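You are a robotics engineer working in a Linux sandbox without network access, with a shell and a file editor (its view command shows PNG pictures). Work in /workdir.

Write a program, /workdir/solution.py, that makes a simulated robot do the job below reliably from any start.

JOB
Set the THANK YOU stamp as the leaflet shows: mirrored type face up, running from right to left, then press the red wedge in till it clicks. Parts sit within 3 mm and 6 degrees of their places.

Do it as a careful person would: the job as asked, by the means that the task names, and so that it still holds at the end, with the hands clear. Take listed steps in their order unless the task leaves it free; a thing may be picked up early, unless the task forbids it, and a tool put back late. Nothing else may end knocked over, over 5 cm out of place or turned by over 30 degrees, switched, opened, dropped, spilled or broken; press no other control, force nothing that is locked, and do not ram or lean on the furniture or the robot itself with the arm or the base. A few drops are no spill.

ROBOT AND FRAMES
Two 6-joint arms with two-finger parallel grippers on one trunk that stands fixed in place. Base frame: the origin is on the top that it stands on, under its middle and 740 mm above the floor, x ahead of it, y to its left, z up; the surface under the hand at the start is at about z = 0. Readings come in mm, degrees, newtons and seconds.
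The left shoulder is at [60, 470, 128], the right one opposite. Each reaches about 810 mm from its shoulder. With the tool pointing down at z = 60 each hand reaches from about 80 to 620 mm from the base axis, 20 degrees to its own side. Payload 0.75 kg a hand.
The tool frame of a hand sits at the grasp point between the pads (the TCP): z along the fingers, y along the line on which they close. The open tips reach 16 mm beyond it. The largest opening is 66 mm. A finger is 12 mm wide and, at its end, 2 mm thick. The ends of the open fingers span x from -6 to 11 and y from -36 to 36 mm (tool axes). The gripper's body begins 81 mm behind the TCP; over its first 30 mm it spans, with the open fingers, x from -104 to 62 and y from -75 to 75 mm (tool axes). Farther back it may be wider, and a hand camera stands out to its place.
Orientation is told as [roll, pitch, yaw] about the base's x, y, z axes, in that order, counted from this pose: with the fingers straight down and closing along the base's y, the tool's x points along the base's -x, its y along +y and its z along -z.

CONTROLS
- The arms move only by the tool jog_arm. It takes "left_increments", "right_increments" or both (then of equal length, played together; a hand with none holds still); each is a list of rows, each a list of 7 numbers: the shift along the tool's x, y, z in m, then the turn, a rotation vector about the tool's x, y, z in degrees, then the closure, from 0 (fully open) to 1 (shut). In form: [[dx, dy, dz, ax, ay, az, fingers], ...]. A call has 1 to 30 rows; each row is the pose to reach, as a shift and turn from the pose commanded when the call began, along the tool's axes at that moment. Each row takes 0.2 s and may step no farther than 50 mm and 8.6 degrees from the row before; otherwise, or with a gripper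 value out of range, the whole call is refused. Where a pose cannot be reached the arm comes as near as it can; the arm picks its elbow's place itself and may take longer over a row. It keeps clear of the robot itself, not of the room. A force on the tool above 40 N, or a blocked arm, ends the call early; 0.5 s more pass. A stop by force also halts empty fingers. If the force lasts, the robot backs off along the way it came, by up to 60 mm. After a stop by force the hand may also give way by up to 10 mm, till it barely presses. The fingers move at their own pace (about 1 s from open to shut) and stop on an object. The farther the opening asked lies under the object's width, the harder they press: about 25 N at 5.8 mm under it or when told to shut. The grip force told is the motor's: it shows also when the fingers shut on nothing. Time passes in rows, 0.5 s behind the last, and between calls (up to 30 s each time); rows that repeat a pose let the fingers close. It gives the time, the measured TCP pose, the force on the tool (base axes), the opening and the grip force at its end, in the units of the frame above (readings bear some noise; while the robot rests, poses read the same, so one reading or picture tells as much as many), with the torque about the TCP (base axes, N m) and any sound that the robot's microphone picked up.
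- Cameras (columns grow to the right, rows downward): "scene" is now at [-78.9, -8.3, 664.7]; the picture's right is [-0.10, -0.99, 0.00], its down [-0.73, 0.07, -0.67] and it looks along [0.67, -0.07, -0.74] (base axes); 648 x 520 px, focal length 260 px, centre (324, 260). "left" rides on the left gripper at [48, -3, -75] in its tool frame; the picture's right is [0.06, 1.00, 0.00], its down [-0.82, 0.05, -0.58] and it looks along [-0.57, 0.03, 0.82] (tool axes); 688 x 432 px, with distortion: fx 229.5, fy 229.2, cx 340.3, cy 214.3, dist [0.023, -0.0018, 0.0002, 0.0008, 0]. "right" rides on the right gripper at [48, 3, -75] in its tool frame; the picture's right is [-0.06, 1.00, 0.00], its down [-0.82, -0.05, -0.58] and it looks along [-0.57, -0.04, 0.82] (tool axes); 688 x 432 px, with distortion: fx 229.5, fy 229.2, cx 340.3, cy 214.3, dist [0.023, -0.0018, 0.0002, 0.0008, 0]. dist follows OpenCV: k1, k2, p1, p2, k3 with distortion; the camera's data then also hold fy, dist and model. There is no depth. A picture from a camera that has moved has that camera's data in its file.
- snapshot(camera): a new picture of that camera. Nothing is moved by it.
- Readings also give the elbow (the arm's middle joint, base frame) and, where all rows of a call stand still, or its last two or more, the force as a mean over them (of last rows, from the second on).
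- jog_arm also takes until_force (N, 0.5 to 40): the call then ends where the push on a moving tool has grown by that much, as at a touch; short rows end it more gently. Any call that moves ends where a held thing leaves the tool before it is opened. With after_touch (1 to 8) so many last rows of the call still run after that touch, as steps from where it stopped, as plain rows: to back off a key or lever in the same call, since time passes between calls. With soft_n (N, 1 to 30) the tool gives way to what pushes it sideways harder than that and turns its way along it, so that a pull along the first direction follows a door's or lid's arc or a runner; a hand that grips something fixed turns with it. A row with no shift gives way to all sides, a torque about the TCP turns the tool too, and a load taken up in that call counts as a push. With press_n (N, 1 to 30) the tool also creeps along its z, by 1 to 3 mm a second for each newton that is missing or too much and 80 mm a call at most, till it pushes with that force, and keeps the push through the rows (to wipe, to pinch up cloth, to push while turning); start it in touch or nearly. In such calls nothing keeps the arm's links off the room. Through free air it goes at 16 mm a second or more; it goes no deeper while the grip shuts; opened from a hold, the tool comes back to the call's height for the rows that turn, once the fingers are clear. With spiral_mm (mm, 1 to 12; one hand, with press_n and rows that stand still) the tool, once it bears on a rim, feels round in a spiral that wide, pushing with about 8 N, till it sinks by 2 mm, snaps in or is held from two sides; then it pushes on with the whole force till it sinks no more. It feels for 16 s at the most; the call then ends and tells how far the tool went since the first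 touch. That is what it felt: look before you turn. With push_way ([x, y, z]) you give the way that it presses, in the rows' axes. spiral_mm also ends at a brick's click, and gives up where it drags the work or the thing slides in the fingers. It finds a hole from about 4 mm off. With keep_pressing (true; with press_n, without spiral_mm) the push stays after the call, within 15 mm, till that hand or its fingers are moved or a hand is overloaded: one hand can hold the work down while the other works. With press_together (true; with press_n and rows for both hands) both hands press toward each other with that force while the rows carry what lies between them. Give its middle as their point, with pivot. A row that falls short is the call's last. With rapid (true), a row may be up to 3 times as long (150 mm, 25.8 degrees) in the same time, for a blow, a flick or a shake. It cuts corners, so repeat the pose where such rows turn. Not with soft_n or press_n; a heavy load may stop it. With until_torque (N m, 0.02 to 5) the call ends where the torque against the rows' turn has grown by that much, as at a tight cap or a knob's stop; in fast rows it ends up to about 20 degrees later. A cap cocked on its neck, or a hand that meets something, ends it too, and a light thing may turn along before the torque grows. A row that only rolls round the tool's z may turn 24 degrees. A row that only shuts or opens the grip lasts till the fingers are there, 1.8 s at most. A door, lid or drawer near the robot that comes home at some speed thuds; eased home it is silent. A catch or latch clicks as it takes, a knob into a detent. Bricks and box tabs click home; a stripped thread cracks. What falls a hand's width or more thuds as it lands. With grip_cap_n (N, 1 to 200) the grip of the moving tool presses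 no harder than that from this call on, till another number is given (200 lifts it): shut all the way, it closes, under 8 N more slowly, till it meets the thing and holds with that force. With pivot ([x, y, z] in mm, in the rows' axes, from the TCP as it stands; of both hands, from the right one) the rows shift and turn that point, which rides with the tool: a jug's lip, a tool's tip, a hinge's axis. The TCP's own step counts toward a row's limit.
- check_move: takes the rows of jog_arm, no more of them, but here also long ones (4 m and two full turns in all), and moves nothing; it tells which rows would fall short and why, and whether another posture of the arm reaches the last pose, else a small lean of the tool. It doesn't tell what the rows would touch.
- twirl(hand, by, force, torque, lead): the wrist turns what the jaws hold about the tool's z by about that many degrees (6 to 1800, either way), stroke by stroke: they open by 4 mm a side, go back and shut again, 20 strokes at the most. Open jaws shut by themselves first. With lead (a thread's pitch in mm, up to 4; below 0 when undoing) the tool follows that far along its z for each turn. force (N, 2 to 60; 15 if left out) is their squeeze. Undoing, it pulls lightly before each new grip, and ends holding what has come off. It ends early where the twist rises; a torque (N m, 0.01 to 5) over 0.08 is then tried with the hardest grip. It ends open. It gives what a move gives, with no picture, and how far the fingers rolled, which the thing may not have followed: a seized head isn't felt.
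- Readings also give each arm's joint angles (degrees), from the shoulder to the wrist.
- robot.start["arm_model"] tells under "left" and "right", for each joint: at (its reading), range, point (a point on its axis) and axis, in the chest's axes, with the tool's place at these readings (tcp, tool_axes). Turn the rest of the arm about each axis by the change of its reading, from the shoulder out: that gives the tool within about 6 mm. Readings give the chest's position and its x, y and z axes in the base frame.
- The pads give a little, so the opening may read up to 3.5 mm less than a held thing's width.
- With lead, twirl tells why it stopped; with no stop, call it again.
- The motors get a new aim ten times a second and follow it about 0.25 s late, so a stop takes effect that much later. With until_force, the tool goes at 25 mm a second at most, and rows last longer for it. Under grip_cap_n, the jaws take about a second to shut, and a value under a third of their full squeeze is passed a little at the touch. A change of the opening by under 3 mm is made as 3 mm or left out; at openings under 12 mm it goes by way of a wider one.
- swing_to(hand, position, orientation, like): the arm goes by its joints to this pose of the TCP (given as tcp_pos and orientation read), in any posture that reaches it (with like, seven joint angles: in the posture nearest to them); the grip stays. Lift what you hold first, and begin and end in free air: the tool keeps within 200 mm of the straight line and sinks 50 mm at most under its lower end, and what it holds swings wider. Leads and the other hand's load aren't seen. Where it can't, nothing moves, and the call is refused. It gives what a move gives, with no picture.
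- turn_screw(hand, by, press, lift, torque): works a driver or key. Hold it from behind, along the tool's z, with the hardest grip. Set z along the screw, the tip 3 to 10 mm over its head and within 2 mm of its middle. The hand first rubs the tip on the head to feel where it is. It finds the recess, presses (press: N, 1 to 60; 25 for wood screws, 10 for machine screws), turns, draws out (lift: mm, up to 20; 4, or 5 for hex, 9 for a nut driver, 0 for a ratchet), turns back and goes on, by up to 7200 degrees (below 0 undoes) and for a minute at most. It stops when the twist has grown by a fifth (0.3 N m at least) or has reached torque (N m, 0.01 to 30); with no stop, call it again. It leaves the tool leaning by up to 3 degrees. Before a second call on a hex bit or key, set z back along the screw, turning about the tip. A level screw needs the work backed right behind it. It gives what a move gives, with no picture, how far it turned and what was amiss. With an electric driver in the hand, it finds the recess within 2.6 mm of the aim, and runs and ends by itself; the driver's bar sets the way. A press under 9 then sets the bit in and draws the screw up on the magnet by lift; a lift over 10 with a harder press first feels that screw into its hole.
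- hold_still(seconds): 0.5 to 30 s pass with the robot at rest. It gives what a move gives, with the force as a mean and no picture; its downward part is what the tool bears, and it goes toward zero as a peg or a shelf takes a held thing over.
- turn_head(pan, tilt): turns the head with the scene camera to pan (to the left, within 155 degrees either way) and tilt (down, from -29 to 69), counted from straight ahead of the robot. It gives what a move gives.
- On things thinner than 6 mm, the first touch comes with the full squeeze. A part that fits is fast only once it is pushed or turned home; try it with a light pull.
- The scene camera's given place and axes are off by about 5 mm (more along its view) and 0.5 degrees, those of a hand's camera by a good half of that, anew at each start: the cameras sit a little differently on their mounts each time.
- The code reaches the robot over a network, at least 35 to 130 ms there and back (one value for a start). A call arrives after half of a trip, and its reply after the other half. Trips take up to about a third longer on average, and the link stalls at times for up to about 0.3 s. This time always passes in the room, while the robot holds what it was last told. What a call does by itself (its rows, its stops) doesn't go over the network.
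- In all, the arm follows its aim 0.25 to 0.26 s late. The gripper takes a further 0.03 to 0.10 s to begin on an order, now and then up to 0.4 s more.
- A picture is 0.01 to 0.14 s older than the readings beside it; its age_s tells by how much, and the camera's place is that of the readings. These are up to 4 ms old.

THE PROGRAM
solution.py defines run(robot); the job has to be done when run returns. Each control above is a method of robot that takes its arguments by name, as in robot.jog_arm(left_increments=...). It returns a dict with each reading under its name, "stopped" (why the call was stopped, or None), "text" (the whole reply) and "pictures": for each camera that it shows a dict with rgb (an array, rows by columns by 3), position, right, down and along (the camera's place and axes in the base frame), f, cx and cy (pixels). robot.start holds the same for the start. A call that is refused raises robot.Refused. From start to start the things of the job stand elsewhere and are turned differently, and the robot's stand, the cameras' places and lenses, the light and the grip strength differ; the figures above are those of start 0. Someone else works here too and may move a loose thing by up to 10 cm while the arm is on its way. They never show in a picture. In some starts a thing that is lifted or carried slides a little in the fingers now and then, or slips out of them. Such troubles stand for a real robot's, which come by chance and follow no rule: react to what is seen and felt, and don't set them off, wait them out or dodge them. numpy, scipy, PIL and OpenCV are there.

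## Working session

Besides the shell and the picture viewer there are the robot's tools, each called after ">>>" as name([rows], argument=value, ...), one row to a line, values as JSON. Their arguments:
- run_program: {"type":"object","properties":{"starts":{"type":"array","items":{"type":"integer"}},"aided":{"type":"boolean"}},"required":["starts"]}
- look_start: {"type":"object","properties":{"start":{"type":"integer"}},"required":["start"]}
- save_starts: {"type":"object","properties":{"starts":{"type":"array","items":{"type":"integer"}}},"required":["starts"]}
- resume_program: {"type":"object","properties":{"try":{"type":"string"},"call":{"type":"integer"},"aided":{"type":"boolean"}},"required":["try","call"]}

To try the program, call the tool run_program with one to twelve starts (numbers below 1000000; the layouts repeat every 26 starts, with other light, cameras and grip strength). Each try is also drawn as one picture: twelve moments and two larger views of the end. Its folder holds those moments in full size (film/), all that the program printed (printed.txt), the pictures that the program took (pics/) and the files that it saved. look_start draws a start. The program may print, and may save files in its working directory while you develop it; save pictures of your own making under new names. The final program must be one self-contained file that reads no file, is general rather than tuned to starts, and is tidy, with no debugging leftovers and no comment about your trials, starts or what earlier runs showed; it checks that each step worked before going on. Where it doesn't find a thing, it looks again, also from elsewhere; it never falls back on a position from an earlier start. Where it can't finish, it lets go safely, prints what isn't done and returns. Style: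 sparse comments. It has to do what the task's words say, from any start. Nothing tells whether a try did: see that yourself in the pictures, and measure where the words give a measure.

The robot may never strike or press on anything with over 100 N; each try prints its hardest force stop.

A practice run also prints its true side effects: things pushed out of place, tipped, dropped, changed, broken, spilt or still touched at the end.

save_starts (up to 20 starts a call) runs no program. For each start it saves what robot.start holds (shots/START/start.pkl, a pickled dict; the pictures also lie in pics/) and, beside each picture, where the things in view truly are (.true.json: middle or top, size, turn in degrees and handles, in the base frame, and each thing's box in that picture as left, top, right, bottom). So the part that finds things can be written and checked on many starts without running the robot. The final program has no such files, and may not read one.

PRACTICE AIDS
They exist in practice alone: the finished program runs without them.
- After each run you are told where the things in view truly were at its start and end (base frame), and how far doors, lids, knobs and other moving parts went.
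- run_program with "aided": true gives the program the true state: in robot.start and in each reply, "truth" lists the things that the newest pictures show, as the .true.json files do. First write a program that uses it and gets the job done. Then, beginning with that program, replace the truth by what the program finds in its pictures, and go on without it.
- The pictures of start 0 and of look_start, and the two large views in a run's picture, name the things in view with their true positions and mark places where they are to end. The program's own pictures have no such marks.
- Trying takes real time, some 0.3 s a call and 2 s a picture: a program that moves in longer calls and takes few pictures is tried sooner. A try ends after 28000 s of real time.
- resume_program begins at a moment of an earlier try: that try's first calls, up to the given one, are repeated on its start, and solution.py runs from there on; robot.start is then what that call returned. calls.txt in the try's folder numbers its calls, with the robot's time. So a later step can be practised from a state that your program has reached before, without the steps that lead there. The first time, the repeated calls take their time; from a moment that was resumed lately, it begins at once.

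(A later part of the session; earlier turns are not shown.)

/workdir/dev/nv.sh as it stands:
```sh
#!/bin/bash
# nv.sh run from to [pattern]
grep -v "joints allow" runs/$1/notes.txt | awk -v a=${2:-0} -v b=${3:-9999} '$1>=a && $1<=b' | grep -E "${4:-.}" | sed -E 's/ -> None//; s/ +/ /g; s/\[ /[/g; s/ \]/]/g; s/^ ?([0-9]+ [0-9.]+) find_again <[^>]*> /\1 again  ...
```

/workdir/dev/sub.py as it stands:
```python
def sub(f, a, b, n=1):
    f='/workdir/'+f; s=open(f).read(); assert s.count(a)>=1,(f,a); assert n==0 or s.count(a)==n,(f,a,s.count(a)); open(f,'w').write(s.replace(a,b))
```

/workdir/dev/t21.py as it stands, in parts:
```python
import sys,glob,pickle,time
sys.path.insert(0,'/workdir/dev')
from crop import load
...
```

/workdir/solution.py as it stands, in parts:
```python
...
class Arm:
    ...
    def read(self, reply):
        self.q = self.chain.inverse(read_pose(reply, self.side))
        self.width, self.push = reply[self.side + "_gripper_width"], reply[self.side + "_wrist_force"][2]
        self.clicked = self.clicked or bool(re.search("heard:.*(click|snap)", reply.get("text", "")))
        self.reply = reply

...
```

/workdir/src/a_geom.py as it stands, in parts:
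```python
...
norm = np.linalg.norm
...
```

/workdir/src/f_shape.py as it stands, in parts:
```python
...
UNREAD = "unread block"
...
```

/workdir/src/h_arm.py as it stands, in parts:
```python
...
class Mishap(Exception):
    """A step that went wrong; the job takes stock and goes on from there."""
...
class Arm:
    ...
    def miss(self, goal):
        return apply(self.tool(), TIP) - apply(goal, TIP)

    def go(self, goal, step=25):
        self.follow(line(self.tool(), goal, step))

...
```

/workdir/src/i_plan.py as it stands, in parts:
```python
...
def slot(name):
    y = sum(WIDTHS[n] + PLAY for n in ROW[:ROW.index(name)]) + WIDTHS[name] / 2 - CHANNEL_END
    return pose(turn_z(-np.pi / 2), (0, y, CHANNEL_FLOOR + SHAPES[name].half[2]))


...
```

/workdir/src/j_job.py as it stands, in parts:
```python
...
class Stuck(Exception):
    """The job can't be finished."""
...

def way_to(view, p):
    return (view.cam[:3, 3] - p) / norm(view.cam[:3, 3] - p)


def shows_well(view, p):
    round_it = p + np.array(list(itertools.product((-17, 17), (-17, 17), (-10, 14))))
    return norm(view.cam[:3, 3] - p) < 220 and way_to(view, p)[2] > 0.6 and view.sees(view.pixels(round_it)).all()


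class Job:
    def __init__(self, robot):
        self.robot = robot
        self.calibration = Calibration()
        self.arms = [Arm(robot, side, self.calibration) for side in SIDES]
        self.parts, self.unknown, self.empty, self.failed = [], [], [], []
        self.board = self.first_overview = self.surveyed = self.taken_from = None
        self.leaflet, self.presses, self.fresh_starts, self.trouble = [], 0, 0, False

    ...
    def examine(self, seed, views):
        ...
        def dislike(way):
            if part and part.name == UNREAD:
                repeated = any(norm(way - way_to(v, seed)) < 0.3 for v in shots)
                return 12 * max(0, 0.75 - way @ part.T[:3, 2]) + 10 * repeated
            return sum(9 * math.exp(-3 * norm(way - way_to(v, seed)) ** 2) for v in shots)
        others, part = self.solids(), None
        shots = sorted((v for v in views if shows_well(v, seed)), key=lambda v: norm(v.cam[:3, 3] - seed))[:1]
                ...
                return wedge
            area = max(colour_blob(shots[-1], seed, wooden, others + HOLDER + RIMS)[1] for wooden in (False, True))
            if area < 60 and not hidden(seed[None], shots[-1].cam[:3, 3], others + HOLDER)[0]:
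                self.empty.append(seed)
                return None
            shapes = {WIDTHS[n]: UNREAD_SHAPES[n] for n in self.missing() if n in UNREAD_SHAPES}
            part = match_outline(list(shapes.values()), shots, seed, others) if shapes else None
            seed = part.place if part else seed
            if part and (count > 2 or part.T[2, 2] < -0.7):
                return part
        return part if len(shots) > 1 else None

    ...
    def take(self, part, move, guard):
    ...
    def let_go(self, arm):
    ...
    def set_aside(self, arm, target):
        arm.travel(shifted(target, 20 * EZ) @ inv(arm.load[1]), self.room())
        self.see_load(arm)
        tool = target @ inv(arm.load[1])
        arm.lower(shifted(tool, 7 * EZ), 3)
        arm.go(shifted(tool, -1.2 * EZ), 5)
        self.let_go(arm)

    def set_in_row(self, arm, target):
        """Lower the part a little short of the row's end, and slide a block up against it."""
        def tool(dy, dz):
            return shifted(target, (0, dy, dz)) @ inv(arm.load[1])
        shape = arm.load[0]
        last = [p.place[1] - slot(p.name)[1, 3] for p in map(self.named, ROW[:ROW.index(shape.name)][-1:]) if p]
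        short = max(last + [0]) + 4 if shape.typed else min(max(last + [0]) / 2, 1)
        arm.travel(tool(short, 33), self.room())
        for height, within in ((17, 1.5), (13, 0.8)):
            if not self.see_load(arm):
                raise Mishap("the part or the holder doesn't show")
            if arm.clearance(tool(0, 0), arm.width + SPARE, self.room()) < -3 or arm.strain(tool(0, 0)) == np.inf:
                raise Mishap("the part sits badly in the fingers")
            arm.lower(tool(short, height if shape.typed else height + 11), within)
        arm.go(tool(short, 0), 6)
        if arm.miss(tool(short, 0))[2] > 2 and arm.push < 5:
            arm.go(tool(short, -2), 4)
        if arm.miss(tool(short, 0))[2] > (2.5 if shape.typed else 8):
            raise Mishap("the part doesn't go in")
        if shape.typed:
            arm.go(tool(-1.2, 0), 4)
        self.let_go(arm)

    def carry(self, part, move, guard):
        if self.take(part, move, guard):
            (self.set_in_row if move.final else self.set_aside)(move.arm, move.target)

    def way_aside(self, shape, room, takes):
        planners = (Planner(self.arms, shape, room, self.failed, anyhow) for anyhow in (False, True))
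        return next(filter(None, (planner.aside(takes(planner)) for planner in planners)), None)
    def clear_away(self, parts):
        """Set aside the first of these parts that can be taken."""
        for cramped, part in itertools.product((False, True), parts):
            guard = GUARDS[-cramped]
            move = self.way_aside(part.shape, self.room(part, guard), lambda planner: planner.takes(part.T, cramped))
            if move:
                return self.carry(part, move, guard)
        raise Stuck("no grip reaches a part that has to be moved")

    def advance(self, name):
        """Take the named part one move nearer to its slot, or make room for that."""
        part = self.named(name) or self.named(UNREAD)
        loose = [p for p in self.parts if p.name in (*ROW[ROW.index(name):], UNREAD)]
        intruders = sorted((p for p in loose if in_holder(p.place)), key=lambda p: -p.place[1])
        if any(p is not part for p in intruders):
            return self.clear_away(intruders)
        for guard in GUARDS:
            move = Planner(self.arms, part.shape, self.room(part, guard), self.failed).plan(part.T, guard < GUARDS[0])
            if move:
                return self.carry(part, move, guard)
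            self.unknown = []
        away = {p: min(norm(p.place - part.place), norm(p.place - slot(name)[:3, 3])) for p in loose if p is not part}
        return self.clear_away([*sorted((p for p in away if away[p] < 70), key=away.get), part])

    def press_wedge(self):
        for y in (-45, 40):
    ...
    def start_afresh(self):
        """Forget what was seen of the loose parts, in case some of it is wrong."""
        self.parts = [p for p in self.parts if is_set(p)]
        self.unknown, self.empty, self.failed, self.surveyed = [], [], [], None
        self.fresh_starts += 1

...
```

View /workdir/pics/x.png

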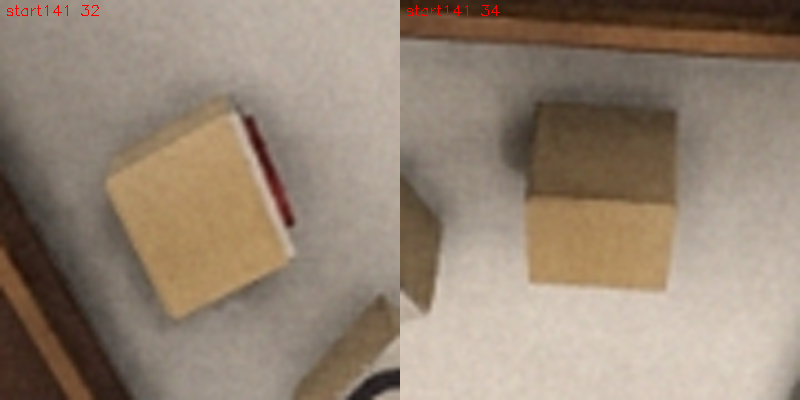

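```bash
cd /workdir; cat src/h_arm.py; grep -l 'tilt180' runs/018_*/notes.txt runs/029_*/notes.txt | xargs -n1 grep -c 'examine.*tilt180' | tr '\n' ' '; grep -l 'tilt180' runs/018_*/notes.txt runs/029_*/notes.txt
```

```text
# Moving an arm; poses are the tool's true poses in the board's frame

OPEN = 66.0
FINGER = np.array([(x, y, TIP[2] - d, 0.6 + 0.04 * d) for d in (0, 3, 6, 9, 12, 16, 20, 26, 34, 42, 50, 58, 66, 75, 84)
                   for x in np.linspace(max(-0.36 * d, -25), min(9.5 + 0.25 * d, 26.5), 3 + d // 20)
                   for y in (0.095 * d - 0.5, min(1.3 + 0.42 * d, 25.5))])
BODY = np.array([(x, y, -81, 5) for x in np.linspace(-104, 62, 10) for y in np.linspace(-75, 75, 9)]
                + [(x, y, -66, 5) for x in (38, 50, 62) for y in (-20, 0, 20)]
                + [(x, y, -135, 8) for x in (-108, -30, 62) for y in (-75, 0, 75)])


class Mishap(Exception):
    """A step that went wrong; the job takes stock and goes on from there."""


def facing(azimuth, lean=0):
    """The tool pointing down with its camera toward the azimuth, and lowered on that side by lean (degrees)."""
    return turn_z(rad(azimuth)) @ turn_y(rad(lean)) @ np.diag([1.0, -1.0, -1.0])


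def tip_at(R, p):
    return pose(R, p - R @ TIP)


def backed(T, distance):
    return shifted(T, -distance * T[:3, 2])


def raised(T, height):
    return shifted(T, EZ * max(0, height - apply(T, TIP)[2]))


def eased(length):
    steps = np.r_[0.6, np.ones(max(0, math.ceil(length - 1.4))), 0.6, 0.2]
    return np.cumsum(steps) / steps.sum()


def partway(A, B, t=0.5):
    g = gap(B, A) * t
    return pose(rot(g[3:]) @ A[:3, :3], A[:3, 3] + g[:3])


def line(A, B, step=25):
    g = gap(B, A)
    return [partway(A, B, t) for t in eased(max(norm(g[:3]) / step, norm(g[3:]) / rad(6)))]


class Arm:
    def __init__(self, robot, side, calibration):
        self.robot, self.side, self.calibration = robot, side, calibration
        self.chain = calibration.chains[side]
        self.bias, self.opening, self.load, self.mount = np.zeros(6), OPEN, None, None
        self.parked = self.synced = self.calibrated = self.clicked = False
        self.read(robot.start)
        self.aim = self.chain.forward(self.q)

    def read(self, reply):
        self.q = self.chain.inverse(read_pose(reply, self.side))
        self.width, self.push = reply[self.side + "_gripper_width"], reply[self.side + "_wrist_force"][2]
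        self.clicked = self.clicked or bool(re.search("heard:.*(click|snap)", reply.get("text", "")))
        self.reply = reply

    def tool(self):
        return self.calibration.tool(self.side, self.q)

    def joints(self, T):
        return self.calibration.joints(self.side, T)

    def strain(self, T):
        return self.chain.strain(self.joints(T))

    def clearance(self, T, opening, room):
        """The room to spare round the arm at this pose, beyond what each of its parts needs."""
        finger = FINGER + [0, opening / 2, 0, 0]
        near = np.vstack([finger, finger * [1, -1, 1, 1]])
        base, offsets, _ = self.calibration.frames[self.side]
        _, elbow, wrist = self.chain.links(self.joints(T) + offsets)
        forearm = apply(base, wrist + np.outer([0, 0.2, 0.4], elbow - wrist))
        return min(min((room.distance(apply(T, P[:, :3])) - P[:, 3]).min() for P in (near, BODY)),
                   room.distance(forearm, 70).min() - 52)

    def arc(self, A, B):
        a, b = self.joints(A), self.joints(B)
        coarse = [self.calibration.tool(self.side, a + (b - a) * t) for t in np.linspace(0, 1, 7)]
        steps = np.array([gap(*pair) for pair in zip(coarse, coarse[1:])])
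        out = []
        for t in eased(6 * max(norm(steps[:, :3], axis=1).max() / 38, norm(steps[:, 3:], axis=1).max() / rad(7.4))):
            T = self.calibration.tool(self.side, a + (b - a) * t)
            out.append(shifted(T, EZ * (apply(A, TIP) * (1 - t) + apply(B, TIP) * t - apply(T, TIP))[2]))
        return out

    def is_free(self, way, opening, room, margin):
        """Whether the arm and its load get along the way; the margin narrows toward its ends."""
        for T in (T for A, B in zip(way, way[1:]) for T in (partway(A, B), B)):
            from_ends = min(norm(gap(T, end) * [1, 1, 1, 100, 100, 100]) for end in (way[0], way[-1]))
            if self.clearance(T, opening, room) <= min(margin, 0.2 * from_ends):
                return False
            if self.load and room.distance(apply(T @ self.load[1], self.load[0].corners)).min() <= 3:
                return False
        return True

    def route(self, goal, room, opening):
        """A free way that rises, crosses and comes down on the goal, or None."""
        here = self.tool()
        free = np.array([-10, -170 * self.chain.sign, 0])
        for margin, height in itertools.product((12, 4), (66, 95, 150)):
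            a, b = raised(here, height), raised(shifted(goal, 8 * EZ), height)
            mid = free + EZ * max(a[2, 3], b[2, 3])
            for vias in ([], [pose(b[:3, :3], a[:3, 3])], [pose(a[:3, :3], b[:3, 3])], [pose(a[:3, :3], mid)],
                         [pose(b[:3, :3], mid)], [pose(a[:3, :3], mid), pose(b[:3, :3], mid)]):
                stops = [a, *vias, b]
                if any(self.strain(T) == np.inf for T in stops[1:]):
                    continue
                way = [T for pair in zip(stops, stops[1:]) for T in self.arc(*pair)]
                if self.is_free([a, *way], opening, room, margin):
                    return line(here, a) * bool(a[2, 3] > here[2, 3] + 1) + way + line(b, goal)
        return None

    def follow(self, poses, opening=None):
        """Go through the poses, leading each joint by its friction."""
        self.parked = False
        last, way, aims = self.q, np.zeros(6), []
        for T in poses:
            q = self.joints(T)
            moves = np.abs(q - last) > rad(0.02)
            way, last = np.where(moves, np.sign(q - last), way), np.where(moves, q, last)
            middle, band = self.chain.friction(q)
            aims.append(self.chain.forward(q - middle + way * band - self.bias))
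        self.send(aims, opening)
        return self.q - q

    def send(self, aims, opening=None):
        self.opening = self.opening if opening is None else opening
        while aims:
            rows, last, back = [], self.aim, inv(self.aim)
            before = np.zeros(6)
            while aims and len(rows) < 30 and norm(before[3:]) < rad(150):
                row = gap(back @ aims[0], HERE)
                if norm((row - before)[:3]) > 49 or norm((row - before)[3:]) > rad(8.5):
                    aims = [partway(last, aims[0]), *aims]
                    continue
                rows.append(row)
                before, last, aims = row, aims[0], aims[1:]
            self.read(self.robot.jog_arm(**self.increments(rows)))
            self.aim = last
            if self.reply["stopped"] or "out of reach" in self.reply["text"]:
                self.aim, self.synced = self.chain.forward(self.q), False
                raise Mishap(self.reply["stopped"] or "a pose is out of reach")

    def reaches(self, poses):
        """Whether the robot's own guard lets the arm go through these poses."""
        aims = [self.chain.forward(q - self.chain.friction(q)[0] - self.bias) for q in map(self.joints, poses)]
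        rows = [gap(inv(self.aim) @ aim, HERE) for aim in aims]
        return "fall short" not in self.robot.check_move(**self.increments(rows))["text"]

    def increments(self, rows):
        closure = 1 - self.opening / OPEN
        return {self.side + "_increments": [np.r_[r[:3] / 1000, np.degrees(r[3:]), closure].tolist() for r in rows]}

    def travel(self, goal, room, opening=None):
        opening = self.opening if opening is None else opening
        if self.load is None and opening < self.opening and self.clearance(goal, self.opening, room) < 0:
            self.grip(opening)
        way = self.route(goal, room, max(opening, self.width) if self.load is None else self.width)
        if way is None:
            raise Mishap("there is no free way")
        self.learn(self.follow(way, opening), goal)

    def learn(self, error, goal):
        if norm(self.miss(goal)) > 15 or self.miss(goal)[2] > 4 and self.push > 9:
            raise Mishap("something is in the arm's way")
        self.bias = np.clip(self.bias + 0.6 * error, -rad(1.5), rad(1.5))

    def miss(self, goal):
        return apply(self.tool(), TIP) - apply(goal, TIP)

    def go(self, goal, step=25):
        self.follow(line(self.tool(), goal, step))

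    def lower(self, goal, within):
        """Come down on the goal in free air, and do it again while it is missed sideways."""
        way = line(self.tool(), goal, 14)
        for _ in range(4):
            self.learn(self.follow(way), goal)
            if norm(self.miss(goal)[:2]) < within:
                break
            way = [shifted(goal, h * EZ) for h in (6, 7, 4, 1, 0)]

    def grip(self, opening):
        self.send([self.aim], opening)

    def press(self):
        """Push straight down, harder step by step till it clicks, and ease off by the same way."""
        def height(q):
            return apply(self.chain.forward(q), TIP)[2]
        start, top, way = self.aim, height(self.q), [self.aim]
        give = np.array([top - height(self.q + d) for d in np.eye(6) * 1e-4]) / 1e-4 / JOINT_STIFFNESS
        for force in range(4, 48, 4):
            sunk = shifted(start, EZ * max(-10, min(0, height(self.q) - top)))
            way.append(self.chain.forward(self.chain.inverse(sunk) + force * give))
            self.send(way[-1:] * 3)
            if self.clicked or self.push > 30:
                break
        self.send(way[-2::-1])

    def lift(self):
        """Rise clear of the work after a mishap, and make the commanded pose known again."""
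        rise = max(5, 80 - apply(self.tool(), TIP)[2])
        out = (self.aim[:3, 3] - self.chain.shoulder) * [1, 1, 0]
        self.send(line(self.aim, shifted(self.aim, rise * (EZ + out / 300 * (norm(out) < 175)))))
        self.bias = np.zeros(6)
        if not self.synced:
            self.swing(self.chain.forward(self.q - self.chain.friction(self.q)[0]))

    def swing(self, T):
        """Go by the joints to a pose in the base frame; afterwards the commanded pose is known."""
        angles = Rotation.from_matrix(T[:3, :3] @ DOWN).as_euler("xyz", degrees=True)
        like = np.insert(np.degrees(self.chain.inverse(T)), 2, 0)
        self.read(self.robot.swing_to(hand=self.side, position=T[:3, 3].tolist(), orientation=angles.tolist(),
                                      like=like.tolist()))
        self.aim, self.synced = T, True

    def park(self, room):
        if not self.parked:
            T = parking(self.side)
            way = self.route(self.calibration.tool(self.side, self.chain.inverse(T)), room(), OPEN)
            self.follow(way[:-3] if way else line(self.tool(), raised(self.tool(), 150)), OPEN)
            if not way:
                self.swing(T)
            self.parked = True


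def read_pose(reply, side):
    R = Rotation.from_euler("xyz", reply[side + "_orientation"], degrees=True).as_matrix() @ DOWN
    return pose(R, reply[side + "_tcp_pos"])


def parking(side):
    s = 1 if side == "left" else -1
    return pose(turn_z(rad(-25 * s)) @ DOWN, (230, 380 * s, 240))
0 0 1 runs/018_start2/notes.txt
runs/029_start132/notes.txt
runs/029_start141/notes.txt
```

```bash
cd /workdir; W=220 dev/nv.sh 029_start140 40 52 '.'; W=220 dev/nv.sh 029_start134 106 116 '.'; cat dev/sub.py
```

```text
 40 80.2 reaches -> True 
 42 82.8 lower [82.8 200.1 55.5] az-154 lean12 1.2 miss [-0.1 -1. 0.2]  F[0.6, -0.9, 2.7] 
 43 84.1 go [85.9 201.7 38.9] az-154 lean12 8 miss [0. -1.4 -0.5]  F[0.7, -1.6, 2.4] 
 44 85.1 grip 0 23.0 
44 85.1 took True 
 44 85.1 > set_in_row left [0. -84.5 32.5] az-90 lean0
 45 90.8 travel [-0. -78.8 83.4] az90 lean12 miss [-1.2 0.7 -1.2]  F[0.4, -0.9, 3.7] 
 46 90.8 see_load True [2.8 0.1 1.8 -0.7 0.6 0.4] err [-0.5 2.6 3.3]
 47 92.1 lower [0.2 -81. 69.7] az90 lean13 1.5 miss [0.9 -0.1 -1.8]  F[0.5, -0.6, 2.1] 
 48 92.1 see_load True [-0.1 -0. 0.1 -0.2 -0.2 -0.1] err [-0.1 2.3 3.]
 49 93.4 lower [0.3 -81. 65.8] az90 lean12 0.8 miss [-0.2 -0.1 -1.2]  F[0.8, -2.0, 3.2] 
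 50 94.8 go [0.3 -81. 52.8] az90 lean12 6 miss [0.6 -1.1 3.]  F[1.8, -5.0, 10.4] 
 50 94.8 MISHAP set_in_row the part doesn't go in
 50 94.8 > recover
 52 96.2 see_load True [-0.5 0.1 0.9 -0.7 0.3 0.] err [0.5 1.3 2.4]
 52 96.2 > set_aside left [-54. -45. 20.5] az-90 lean0
106 174.3 go [-20.3 321.9 26.6] az126 lean24 8 miss [1.1 0.9 -0.5]  F[1.1, -0.7, 2.7] 
107 175.5 grip 0 22.9 
107 175.5 took True 
107 175.5 > set_in_row left [0. -28.6 32.5] az-90 lean0
109 184.3 travel [-0. -12.1 79.1] az-90 lean24 miss [-1.5 1.8 0.4]  F[0.3, -0.8, 3.4] 
110 184.3 see_load True [0.4 0. -1.3 -0.1 -1.4 0.1] err [0. 0. 1.3]
111 185.7 lower [-0. -12. 61.4] az-90 lean25 1.5 miss [1. 0.3 0.6]  F[0.4, -3.2, 3.2] 
112 185.7 see_load True [0.2 -0. -0.9 0. -1.2 -0.] err [-0.1 -0.3 2.5]
113 187.1 lower [-0. -12. 56.2] az-90 lean27 0.8 miss [0.2 0. -0.2]  F[0.7, -1.7, 2.5] 
114 188.5 go [-0. -12. 43.2] az-90 lean27 6 miss [0.2 -1.2 2.6]  F[-0.1, 1.9, 7.8] 
114 188.5 MISHAP set_in_row the part doesn't go in
114 188.5 > recover
116 189.9 see_load True [0.2 -0. -0.6 -0.1 -0.3 0.2] err [-0.1 1.5 1.9]
116 189.9 > set_aside left [-54. 90. 20.5] az90 lean0
def sub(f, a, b, n=1):
    f='/workdir/'+f; s=open(f).read(); assert s.count(a)>=1,(f,a); assert n==0 or s.count(a)==n,(f,a,s.count(a)); open(f,'w').write(s.replace(a,b))
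```

```bash
cd /workdir; cp -r src dev/src_v6; cat > /tmp/ed.py <<'EOF'
import sys; sys.path.insert(0,'/workdir/dev')
from sub import sub
J='src/j_job.py'
sub(J,'''def shows_well(view, p):''','''def unseen_sides(part, ways):
    """How much these ways of looking leave unseen of the four sides of an upright part."""
    return sum(max(0, 0.45 - max(s * way @ part.T[:3, k] for way in ways)) for k in (0, 1) for s in (-1, 1))


def shows_well(view, p):''')
sub(J,'''            if part and part.name == UNREAD:
                repeated = any(norm(way - way_to(v, seed)) < 0.3 for v in shots)
                return 12 * max(0, 0.75 - way @ part.T[:3, 2]) + 10 * repeated
            return sum(9 * math.exp(-3 * norm(way - way_to(v, seed)) ** 2) for v in shots)
''','''            ways = [way_to(v, seed) for v in shots]
            if not part or part.name != UNREAD:
                return sum(9 * math.exp(-3 * norm(way - w) ** 2) for w in ways)
            unseen = unseen_sides(part, [way, *ways]) if face_down(part) else max(0, 0.75 - way @ part.T[:3, 2])
            return 12 * unseen + 10 * any(norm(way - w) < 0.3 for w in ways)
''')
sub(J,'''            if part and (count > 2 or part.T[2, 2] < -0.7):
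                return part
''','''            # A block on its side has much the same outline as one that lies face down.
            if part and count > 2 and not (face_down(part) and unseen_sides(part, [way_to(v, seed) for v in shots]) > 0.1):
                return part
''')
sub(J,'''def way_to(view, p):''','''def face_down(part):
    return part.T[2, 2] < -0.7


def way_to(view, p):''')
sub(J,'''        if arm.miss(tool(short, 0))[2] > (2.5 if shape.typed else 8):
            raise Mishap("the part doesn't go in")
        if shape.typed:
            arm.go(tool(-1.2, 0), 4)
''','''        above = arm.miss(tool(short, 0))[2]
        if above > (4.5 if shape.typed else 8):
            raise Mishap("the part doesn't go in")
        if shape.typed:
            arm.go(tool(-1.2, max(0, above - 1)), 4)
''')
EOF
python3 /tmp/ed.py; awk 'length>120{print FILENAME": "FNR}' src/*.py; W=200 dev/nv.sh 018_start2 0 400 'tilt180' | head; W=200 dev/nv.sh 029_start132 0 400 'tilt180' | head
```

```text
src/j_job.py: 196
255 388.2 again view[65. -143. 90.] -> <wedge [67.6 -45.9 18.5] yaw-90 tilt180 flat m0.00 q0.65 n1 | err [0.6 0.1 0.] yaw-90 tilt180> 
255 388.2 > take <wedge [67.6 -45.9 18.5] yaw-90 tilt180 flat m0.00 q0.65 n1 | err [0.6 0.1 0.] yaw-90 tilt180> <right ('wedge', 'right', 0, 11) cost47.5 open36 aside [66. 0. 15.] az-90 lean90>
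257 393.9 again view[65. -176. 74.] -> <wedge [67.8 -44.3 18.5] yaw-91 tilt180 flat m0.00 q0.67 n1 | err [0.8 1.7 0.] yaw-90 tilt180> 
263 400.3 took True 
285 449.1 again view[65. -140. 89.] -> <wedge [67.2 -44.9 18.5] yaw-90 tilt180 flat m0.00 q0.66 n1 | err [0.2 0.1 0.] yaw-90 tilt180> 
285 449.1 > take <wedge [67.2 -44.9 18.5] yaw-90 tilt180 flat m0.00 q0.66 n1 | err [0.2 0.1 0.] yaw-90 tilt180> <right ('wedge', 'right', 0, 11) cost47.5 open36 aside [66. 0. 15.] az-90 lean90> 131
287 453.9 again view[67. -173. 74.] -> <wedge [67.3 -43.3 18.5] yaw-90 tilt180 flat m0.00 q0.66 n1 | err [0.3 1.7 0.] yaw-90 tilt180> 
292 459.0 took True 
```

```bash
cd /workdir; cat > /tmp/ed.py <<'EOF'
import sys; sys.path.insert(0,'/workdir/dev')
from sub import sub
J='src/j_job.py'
sub(J,'''            if part and count > 2 and not (face_down(part) and unseen_sides(part, [way_to(v, seed) for v in shots]) > 0.1):
''','''            if part and count > 2 and not face_down(part):
''')
sub(J,'''        away = {p: min(norm(p.place - part.place), norm(p.place - slot(name)[:3, 3])) for p in loose if p is not part}
        return self.clear_away([*sorted((p for p in away if away[p] < 70), key=away.get), part])
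''','''        away = {p: min(norm(p.place - part.place), norm(p.place - slot(name)[:3, 3])) for p in loose
                if p is not part and p.name not in self.cleared}
        return self.clear_away([*sorted((p for p in away if away[p] < 70), key=away.get), part])
''')
sub(J,'''            if move:
                return self.carry(part, move, guard)
        raise Stuck("no grip''','''            if move:
                self.carry(part, move, guard)
                self.cleared += [part.name] * (not self.failed)
                return
        raise Stuck("no grip''')
sub(J,'''        self.parts, self.unknown, self.empty, self.failed = [], [], [], []
''','''        self.parts, self.unknown, self.empty, self.failed, self.cleared = [], [], [], [], []
''')
EOF
python3 /tmp/ed.py; grep -n 'cleared' src/*.py
```

```text
src/j_job.py:45:        self.parts, self.unknown, self.empty, self.failed, self.cleared = [], [], [], [], []
src/j_job.py:372:                self.cleared += [part.name] * (not self.failed)
src/j_job.py:389:                if p is not part and p.name not in self.cleared}
```

```bash
cd /workdir; cat > /tmp/ed.py <<'EOF'
import sys; sys.path.insert(0,'/workdir/dev')
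from sub import sub
J='src/j_job.py'
sub(J,'''        away = {p: min(norm(p.place - part.place), norm(p.place - slot(name)[:3, 3])) for p in loose
                if p is not part and p.name not in self.cleared}
''','''        away = {p: min(norm(p.place - part.place), norm(p.place - slot(name)[:3, 3])) for p in loose if p is not part}
''')
sub(J,'''        """Set aside the first of these parts that can be taken."""
        for cramped, part in itertools.product((False, True), parts):
''','''        """Set aside the first of these parts that can be taken and hasn't been moved in vain already."""
        for cramped, part in itertools.product((False, True), (p for p in parts if self.cleared.count(p.name) < 2)):
''')
sub(J,'''                self.carry(part, move, guard)
                self.cleared += [part.name] * (not self.failed)
                return
''','''                if self.take(part, move, guard):
                    self.cleared.append(part.name)
                    self.set_aside(move.arm, move.target)
                return
''')
sub(J,'''    def carry(self, part, move, guard):
        if self.take(part, move, guard):
            (self.set_in_row if move.final else self.set_aside)(move.arm, move.target)

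''','')
sub(J,'''            if move:
                return self.carry(part, move, guard)
            self.unknown = []
''','''            if move:
                if self.take(part, move, guard):
                    (self.set_in_row if move.final else self.set_aside)(move.arm, move.target)
                return
            self.unknown = []
''')
sub(J,'''        if any(p is not part for p in intruders):
            return self.clear_away(intruders)
''','''        if any(p is not part for p in intruders):
            self.clear_away(intruders)
            return
''')
sub(J,'''        return self.clear_away([*sorted(''','''        self.clear_away([*sorted(''')
sub(J,'''            arm.go(tool(-1.2, max(0, above - 1)), 4)
        self.let_go(arm)
''','''            arm.go(tool(-1.2, max(0, above - 1)), 4)
        self.cleared = []
        self.let_go(arm)
''')
sub(J,'''        self.unknown, self.empty, self.failed, self.surveyed = [], [], [], None
''','''        self.unknown, self.empty, self.failed, self.cleared, self.surveyed = [], [], [], [], None
''')
EOF
python3 /tmp/ed.py; awk 'length>120{print FILENAME": "FNR}' src/*.py; grep -n 'carry' dev/tail.py src/*.py; ./build.sh; python3 -c "import ast;ast.parse(open('solution.py').read())"; cat dev/tail.py | head -150
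```

```text
1920 solution.py


# ---- development harness ----
import pickle, time, traceback, os
np.set_printoptions(precision=1, suppress=True, linewidth=200)
LOG, NOTES, TRUTH, CLOCK, OFFLINE, LIMIT = [], [], {}, [0.0], False, dict(mishaps=8, time=1400)
def note(*a):
    NOTES.append('%3d %5.1f ' % (len(LOG), CLOCK[0]) + ' '.join(str(x) for x in a))
def tname(n):
    n = n.replace('letter ', '').replace(' block', '').replace('locking ', '').replace('stamp ', '').replace('type ', '')
    return n.upper() if len(n) == 1 else n
class Recorder:
    def __init__(self, robot):
        self._r = robot; self.start = robot.start; self.Refused = robot.Refused; self._truth(robot.start)
        if 'left' not in self.start['pictures']:
            self.start = {**robot.start, 'pictures': {c: robot.snapshot(camera=c)['pictures'][c] for c in SIDES}}; LIMIT['time'] += robot.start['time']
    def _truth(self, r):
        for t in r.get('truth') or []: TRUTH[tname(t['name'])] = t
    def __getattr__(self, name):
        def call(**kw):
            if sum('MISHAP' in n for n in NOTES) > LIMIT['mishaps'] or CLOCK[0] > LIMIT['time']: raise TimeoutError('dev limit')
            try: r = getattr(self._r, name)(**kw)
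            except self._r.Refused as e:
                note('REFUSED', name, e); LOG.append((name, kw, 'refused')); raise
            self._truth(r); CLOCK[0] = r.get('time', CLOCK[0])
            LOG.append((name, kw, {**r, 'pictures': {c: {k: v for k, v in p.items() if k != 'rgb'} for c, p in r.get('pictures', {}).items()}}))
            extra = [l for l in r.get('text', '').split('\n') if name not in ('snapshot', 'check_move') and not l.startswith(('left_', 'right_', 'chest', 'head', 'time')) and 'joints allow' not in l and 'stops so far' not in l]
            if extra or r.get('stopped'): note('TEXT', name, r.get('stopped'), extra)
            return r
        return call
def true_at(name):
    if name not in TRUTH or 'holder' not in TRUTH: return None
    h, t = TRUTH['holder'], TRUTH[name]; H = pose(turn_z(rad(h['yaw'] + 90)), [*h['centre'][:2], 0])
    return apply(inv(H), [*t['centre'][:2], np.mean(t['foot_top_z'])]), t['yaw'] - h['yaw'] - 90, t['tilt']
def show(x):
    if isinstance(x, Part):
        t = true_at(x.name); s = '<%s %s yaw%.0f tilt%.0f %s m%.2f q%.2f n%d' % (x.name, x.place.round(1), math.degrees(math.atan2(x.T[1, 0], x.T[0, 0])), math.degrees(math.acos(min(1, x.T[2, 2]))), 'flat' * int(x.flat), x.match or 0, x.quality, len(x.views))
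        return s + ('' if t is None else ' | err %s yaw%.0f tilt%.0f' % ((x.place - t[0]).round(1), (t[1] + 180) % 360 - 180, t[2])) + '>'
    if isinstance(x, Move): return '<%s %s cost%.1f open%.0f %s %s>' % (x.arm.side, x.key, x.cost, x.opening, 'FINAL' if x.final else 'aside', show(x.target))
    if isinstance(x, Arm): return x.side
    if isinstance(x, View): return 'view%s%s' % (x.cam[:3, 3].round(0), '' if getattr(x, 'placed', True) else ' UNPLACED')
    if isinstance(x, np.ndarray) and x.shape == (4, 4): return '%s az%.0f lean%.0f' % (x[:3, 3].round(1), math.degrees(math.atan2(x[1, 0], x[0, 0])), math.degrees(math.acos(min(1, abs(x[2, 2])))))
    if isinstance(x, np.ndarray): return str(x.round(1))
    if isinstance(x, (list, Solids)) or callable(x): return ''
    return str(x)
def trace(cls, name, after=None, before=False):
    f = getattr(cls, name)
    def g(self, *a, **k):
        t = time.process_time()
        if before: note('>', name, *map(show, a))
        try: r = f(self, *a, **k)
        except Mishap as e:
            if not hasattr(e, 'told'): note('MISHAP', name, e); e.told = True
            raise
        if not before or r is not None: note('  ' * (cls is Arm) + name, *map(show, a), '->', show(r), after(self, *a) if after else '', '(%.1fs)' % (time.process_time() - t) if time.process_time() - t > .7 else '')
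        return r
    setattr(cls, name, g)
def dgap(A, B): return (gap(A, B) * [1, 1, 1, 57.3, 57.3, 57.3]).round(1)
for n in ('travel', 'go', 'lower'): trace(Arm, n, lambda s, T, *a: 'miss %s rot %s F%s' % (s.miss(T).round(1), dgap(s.tool(), T)[3:], s.reply[s.side + '_wrist_force']))
trace(Arm, 'grip', lambda s, *a: s.width); trace(Arm, 'reaches'); trace(Arm, 'press', lambda s, *a: s.clicked)
for n in ('examine', 'find_again', 'look_at'): trace(Job, n)
for n in ('start_afresh', 'take', 'survey', 'set_aside', 'set_in_row', 'press_wedge', 'recover', 'clear_away', 'check_row'): trace(Job, n, before=True)
_see = Job.see_load
def see(self, arm):
    old = arm.load[1]; r = _see(self, arm); n = arm.load[0].name; t = true_at(n)
    note('see_load', r, dgap(arm.load[1], old), '' if t is None else 'err %s' % ((arm.tool() @ arm.load[1])[:3, 3] - t[0]).round(1)); return r
Job.see_load = see
_look = Job.look
def look(self, arm):
    old = arm.tool(); v = _look(self, arm); g = dgap(v.cam @ inv(arm.mount), old)
    if not v.placed or np.abs(g).max() > .7: note('  look', v.placed, g)
    return v
Job.look = look
trace(Planner, 'plan')
_run = run
def run(robot):
    t = time.time()
    robot = Recorder(robot)
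    try: _run(robot)
    except Exception: note(traceback.format_exc()); print(traceback.format_exc()[-200:])
    print('calls', len(LOG), 'sim %.0f' % CLOCK[0], 'real %.0f' % (time.time() - t), 'cpu %.0f' % time.process_time(), 'mishaps', [n[:3] + n[16:60] for n in NOTES if 'MISHAP' in n][:8])
    if not OFFLINE:
        open('notes.txt', 'w').write('\n'.join(NOTES) + '\n'); pickle.dump(dict(log=LOG, start=robot.start), open('log.pkl', 'wb'))
```

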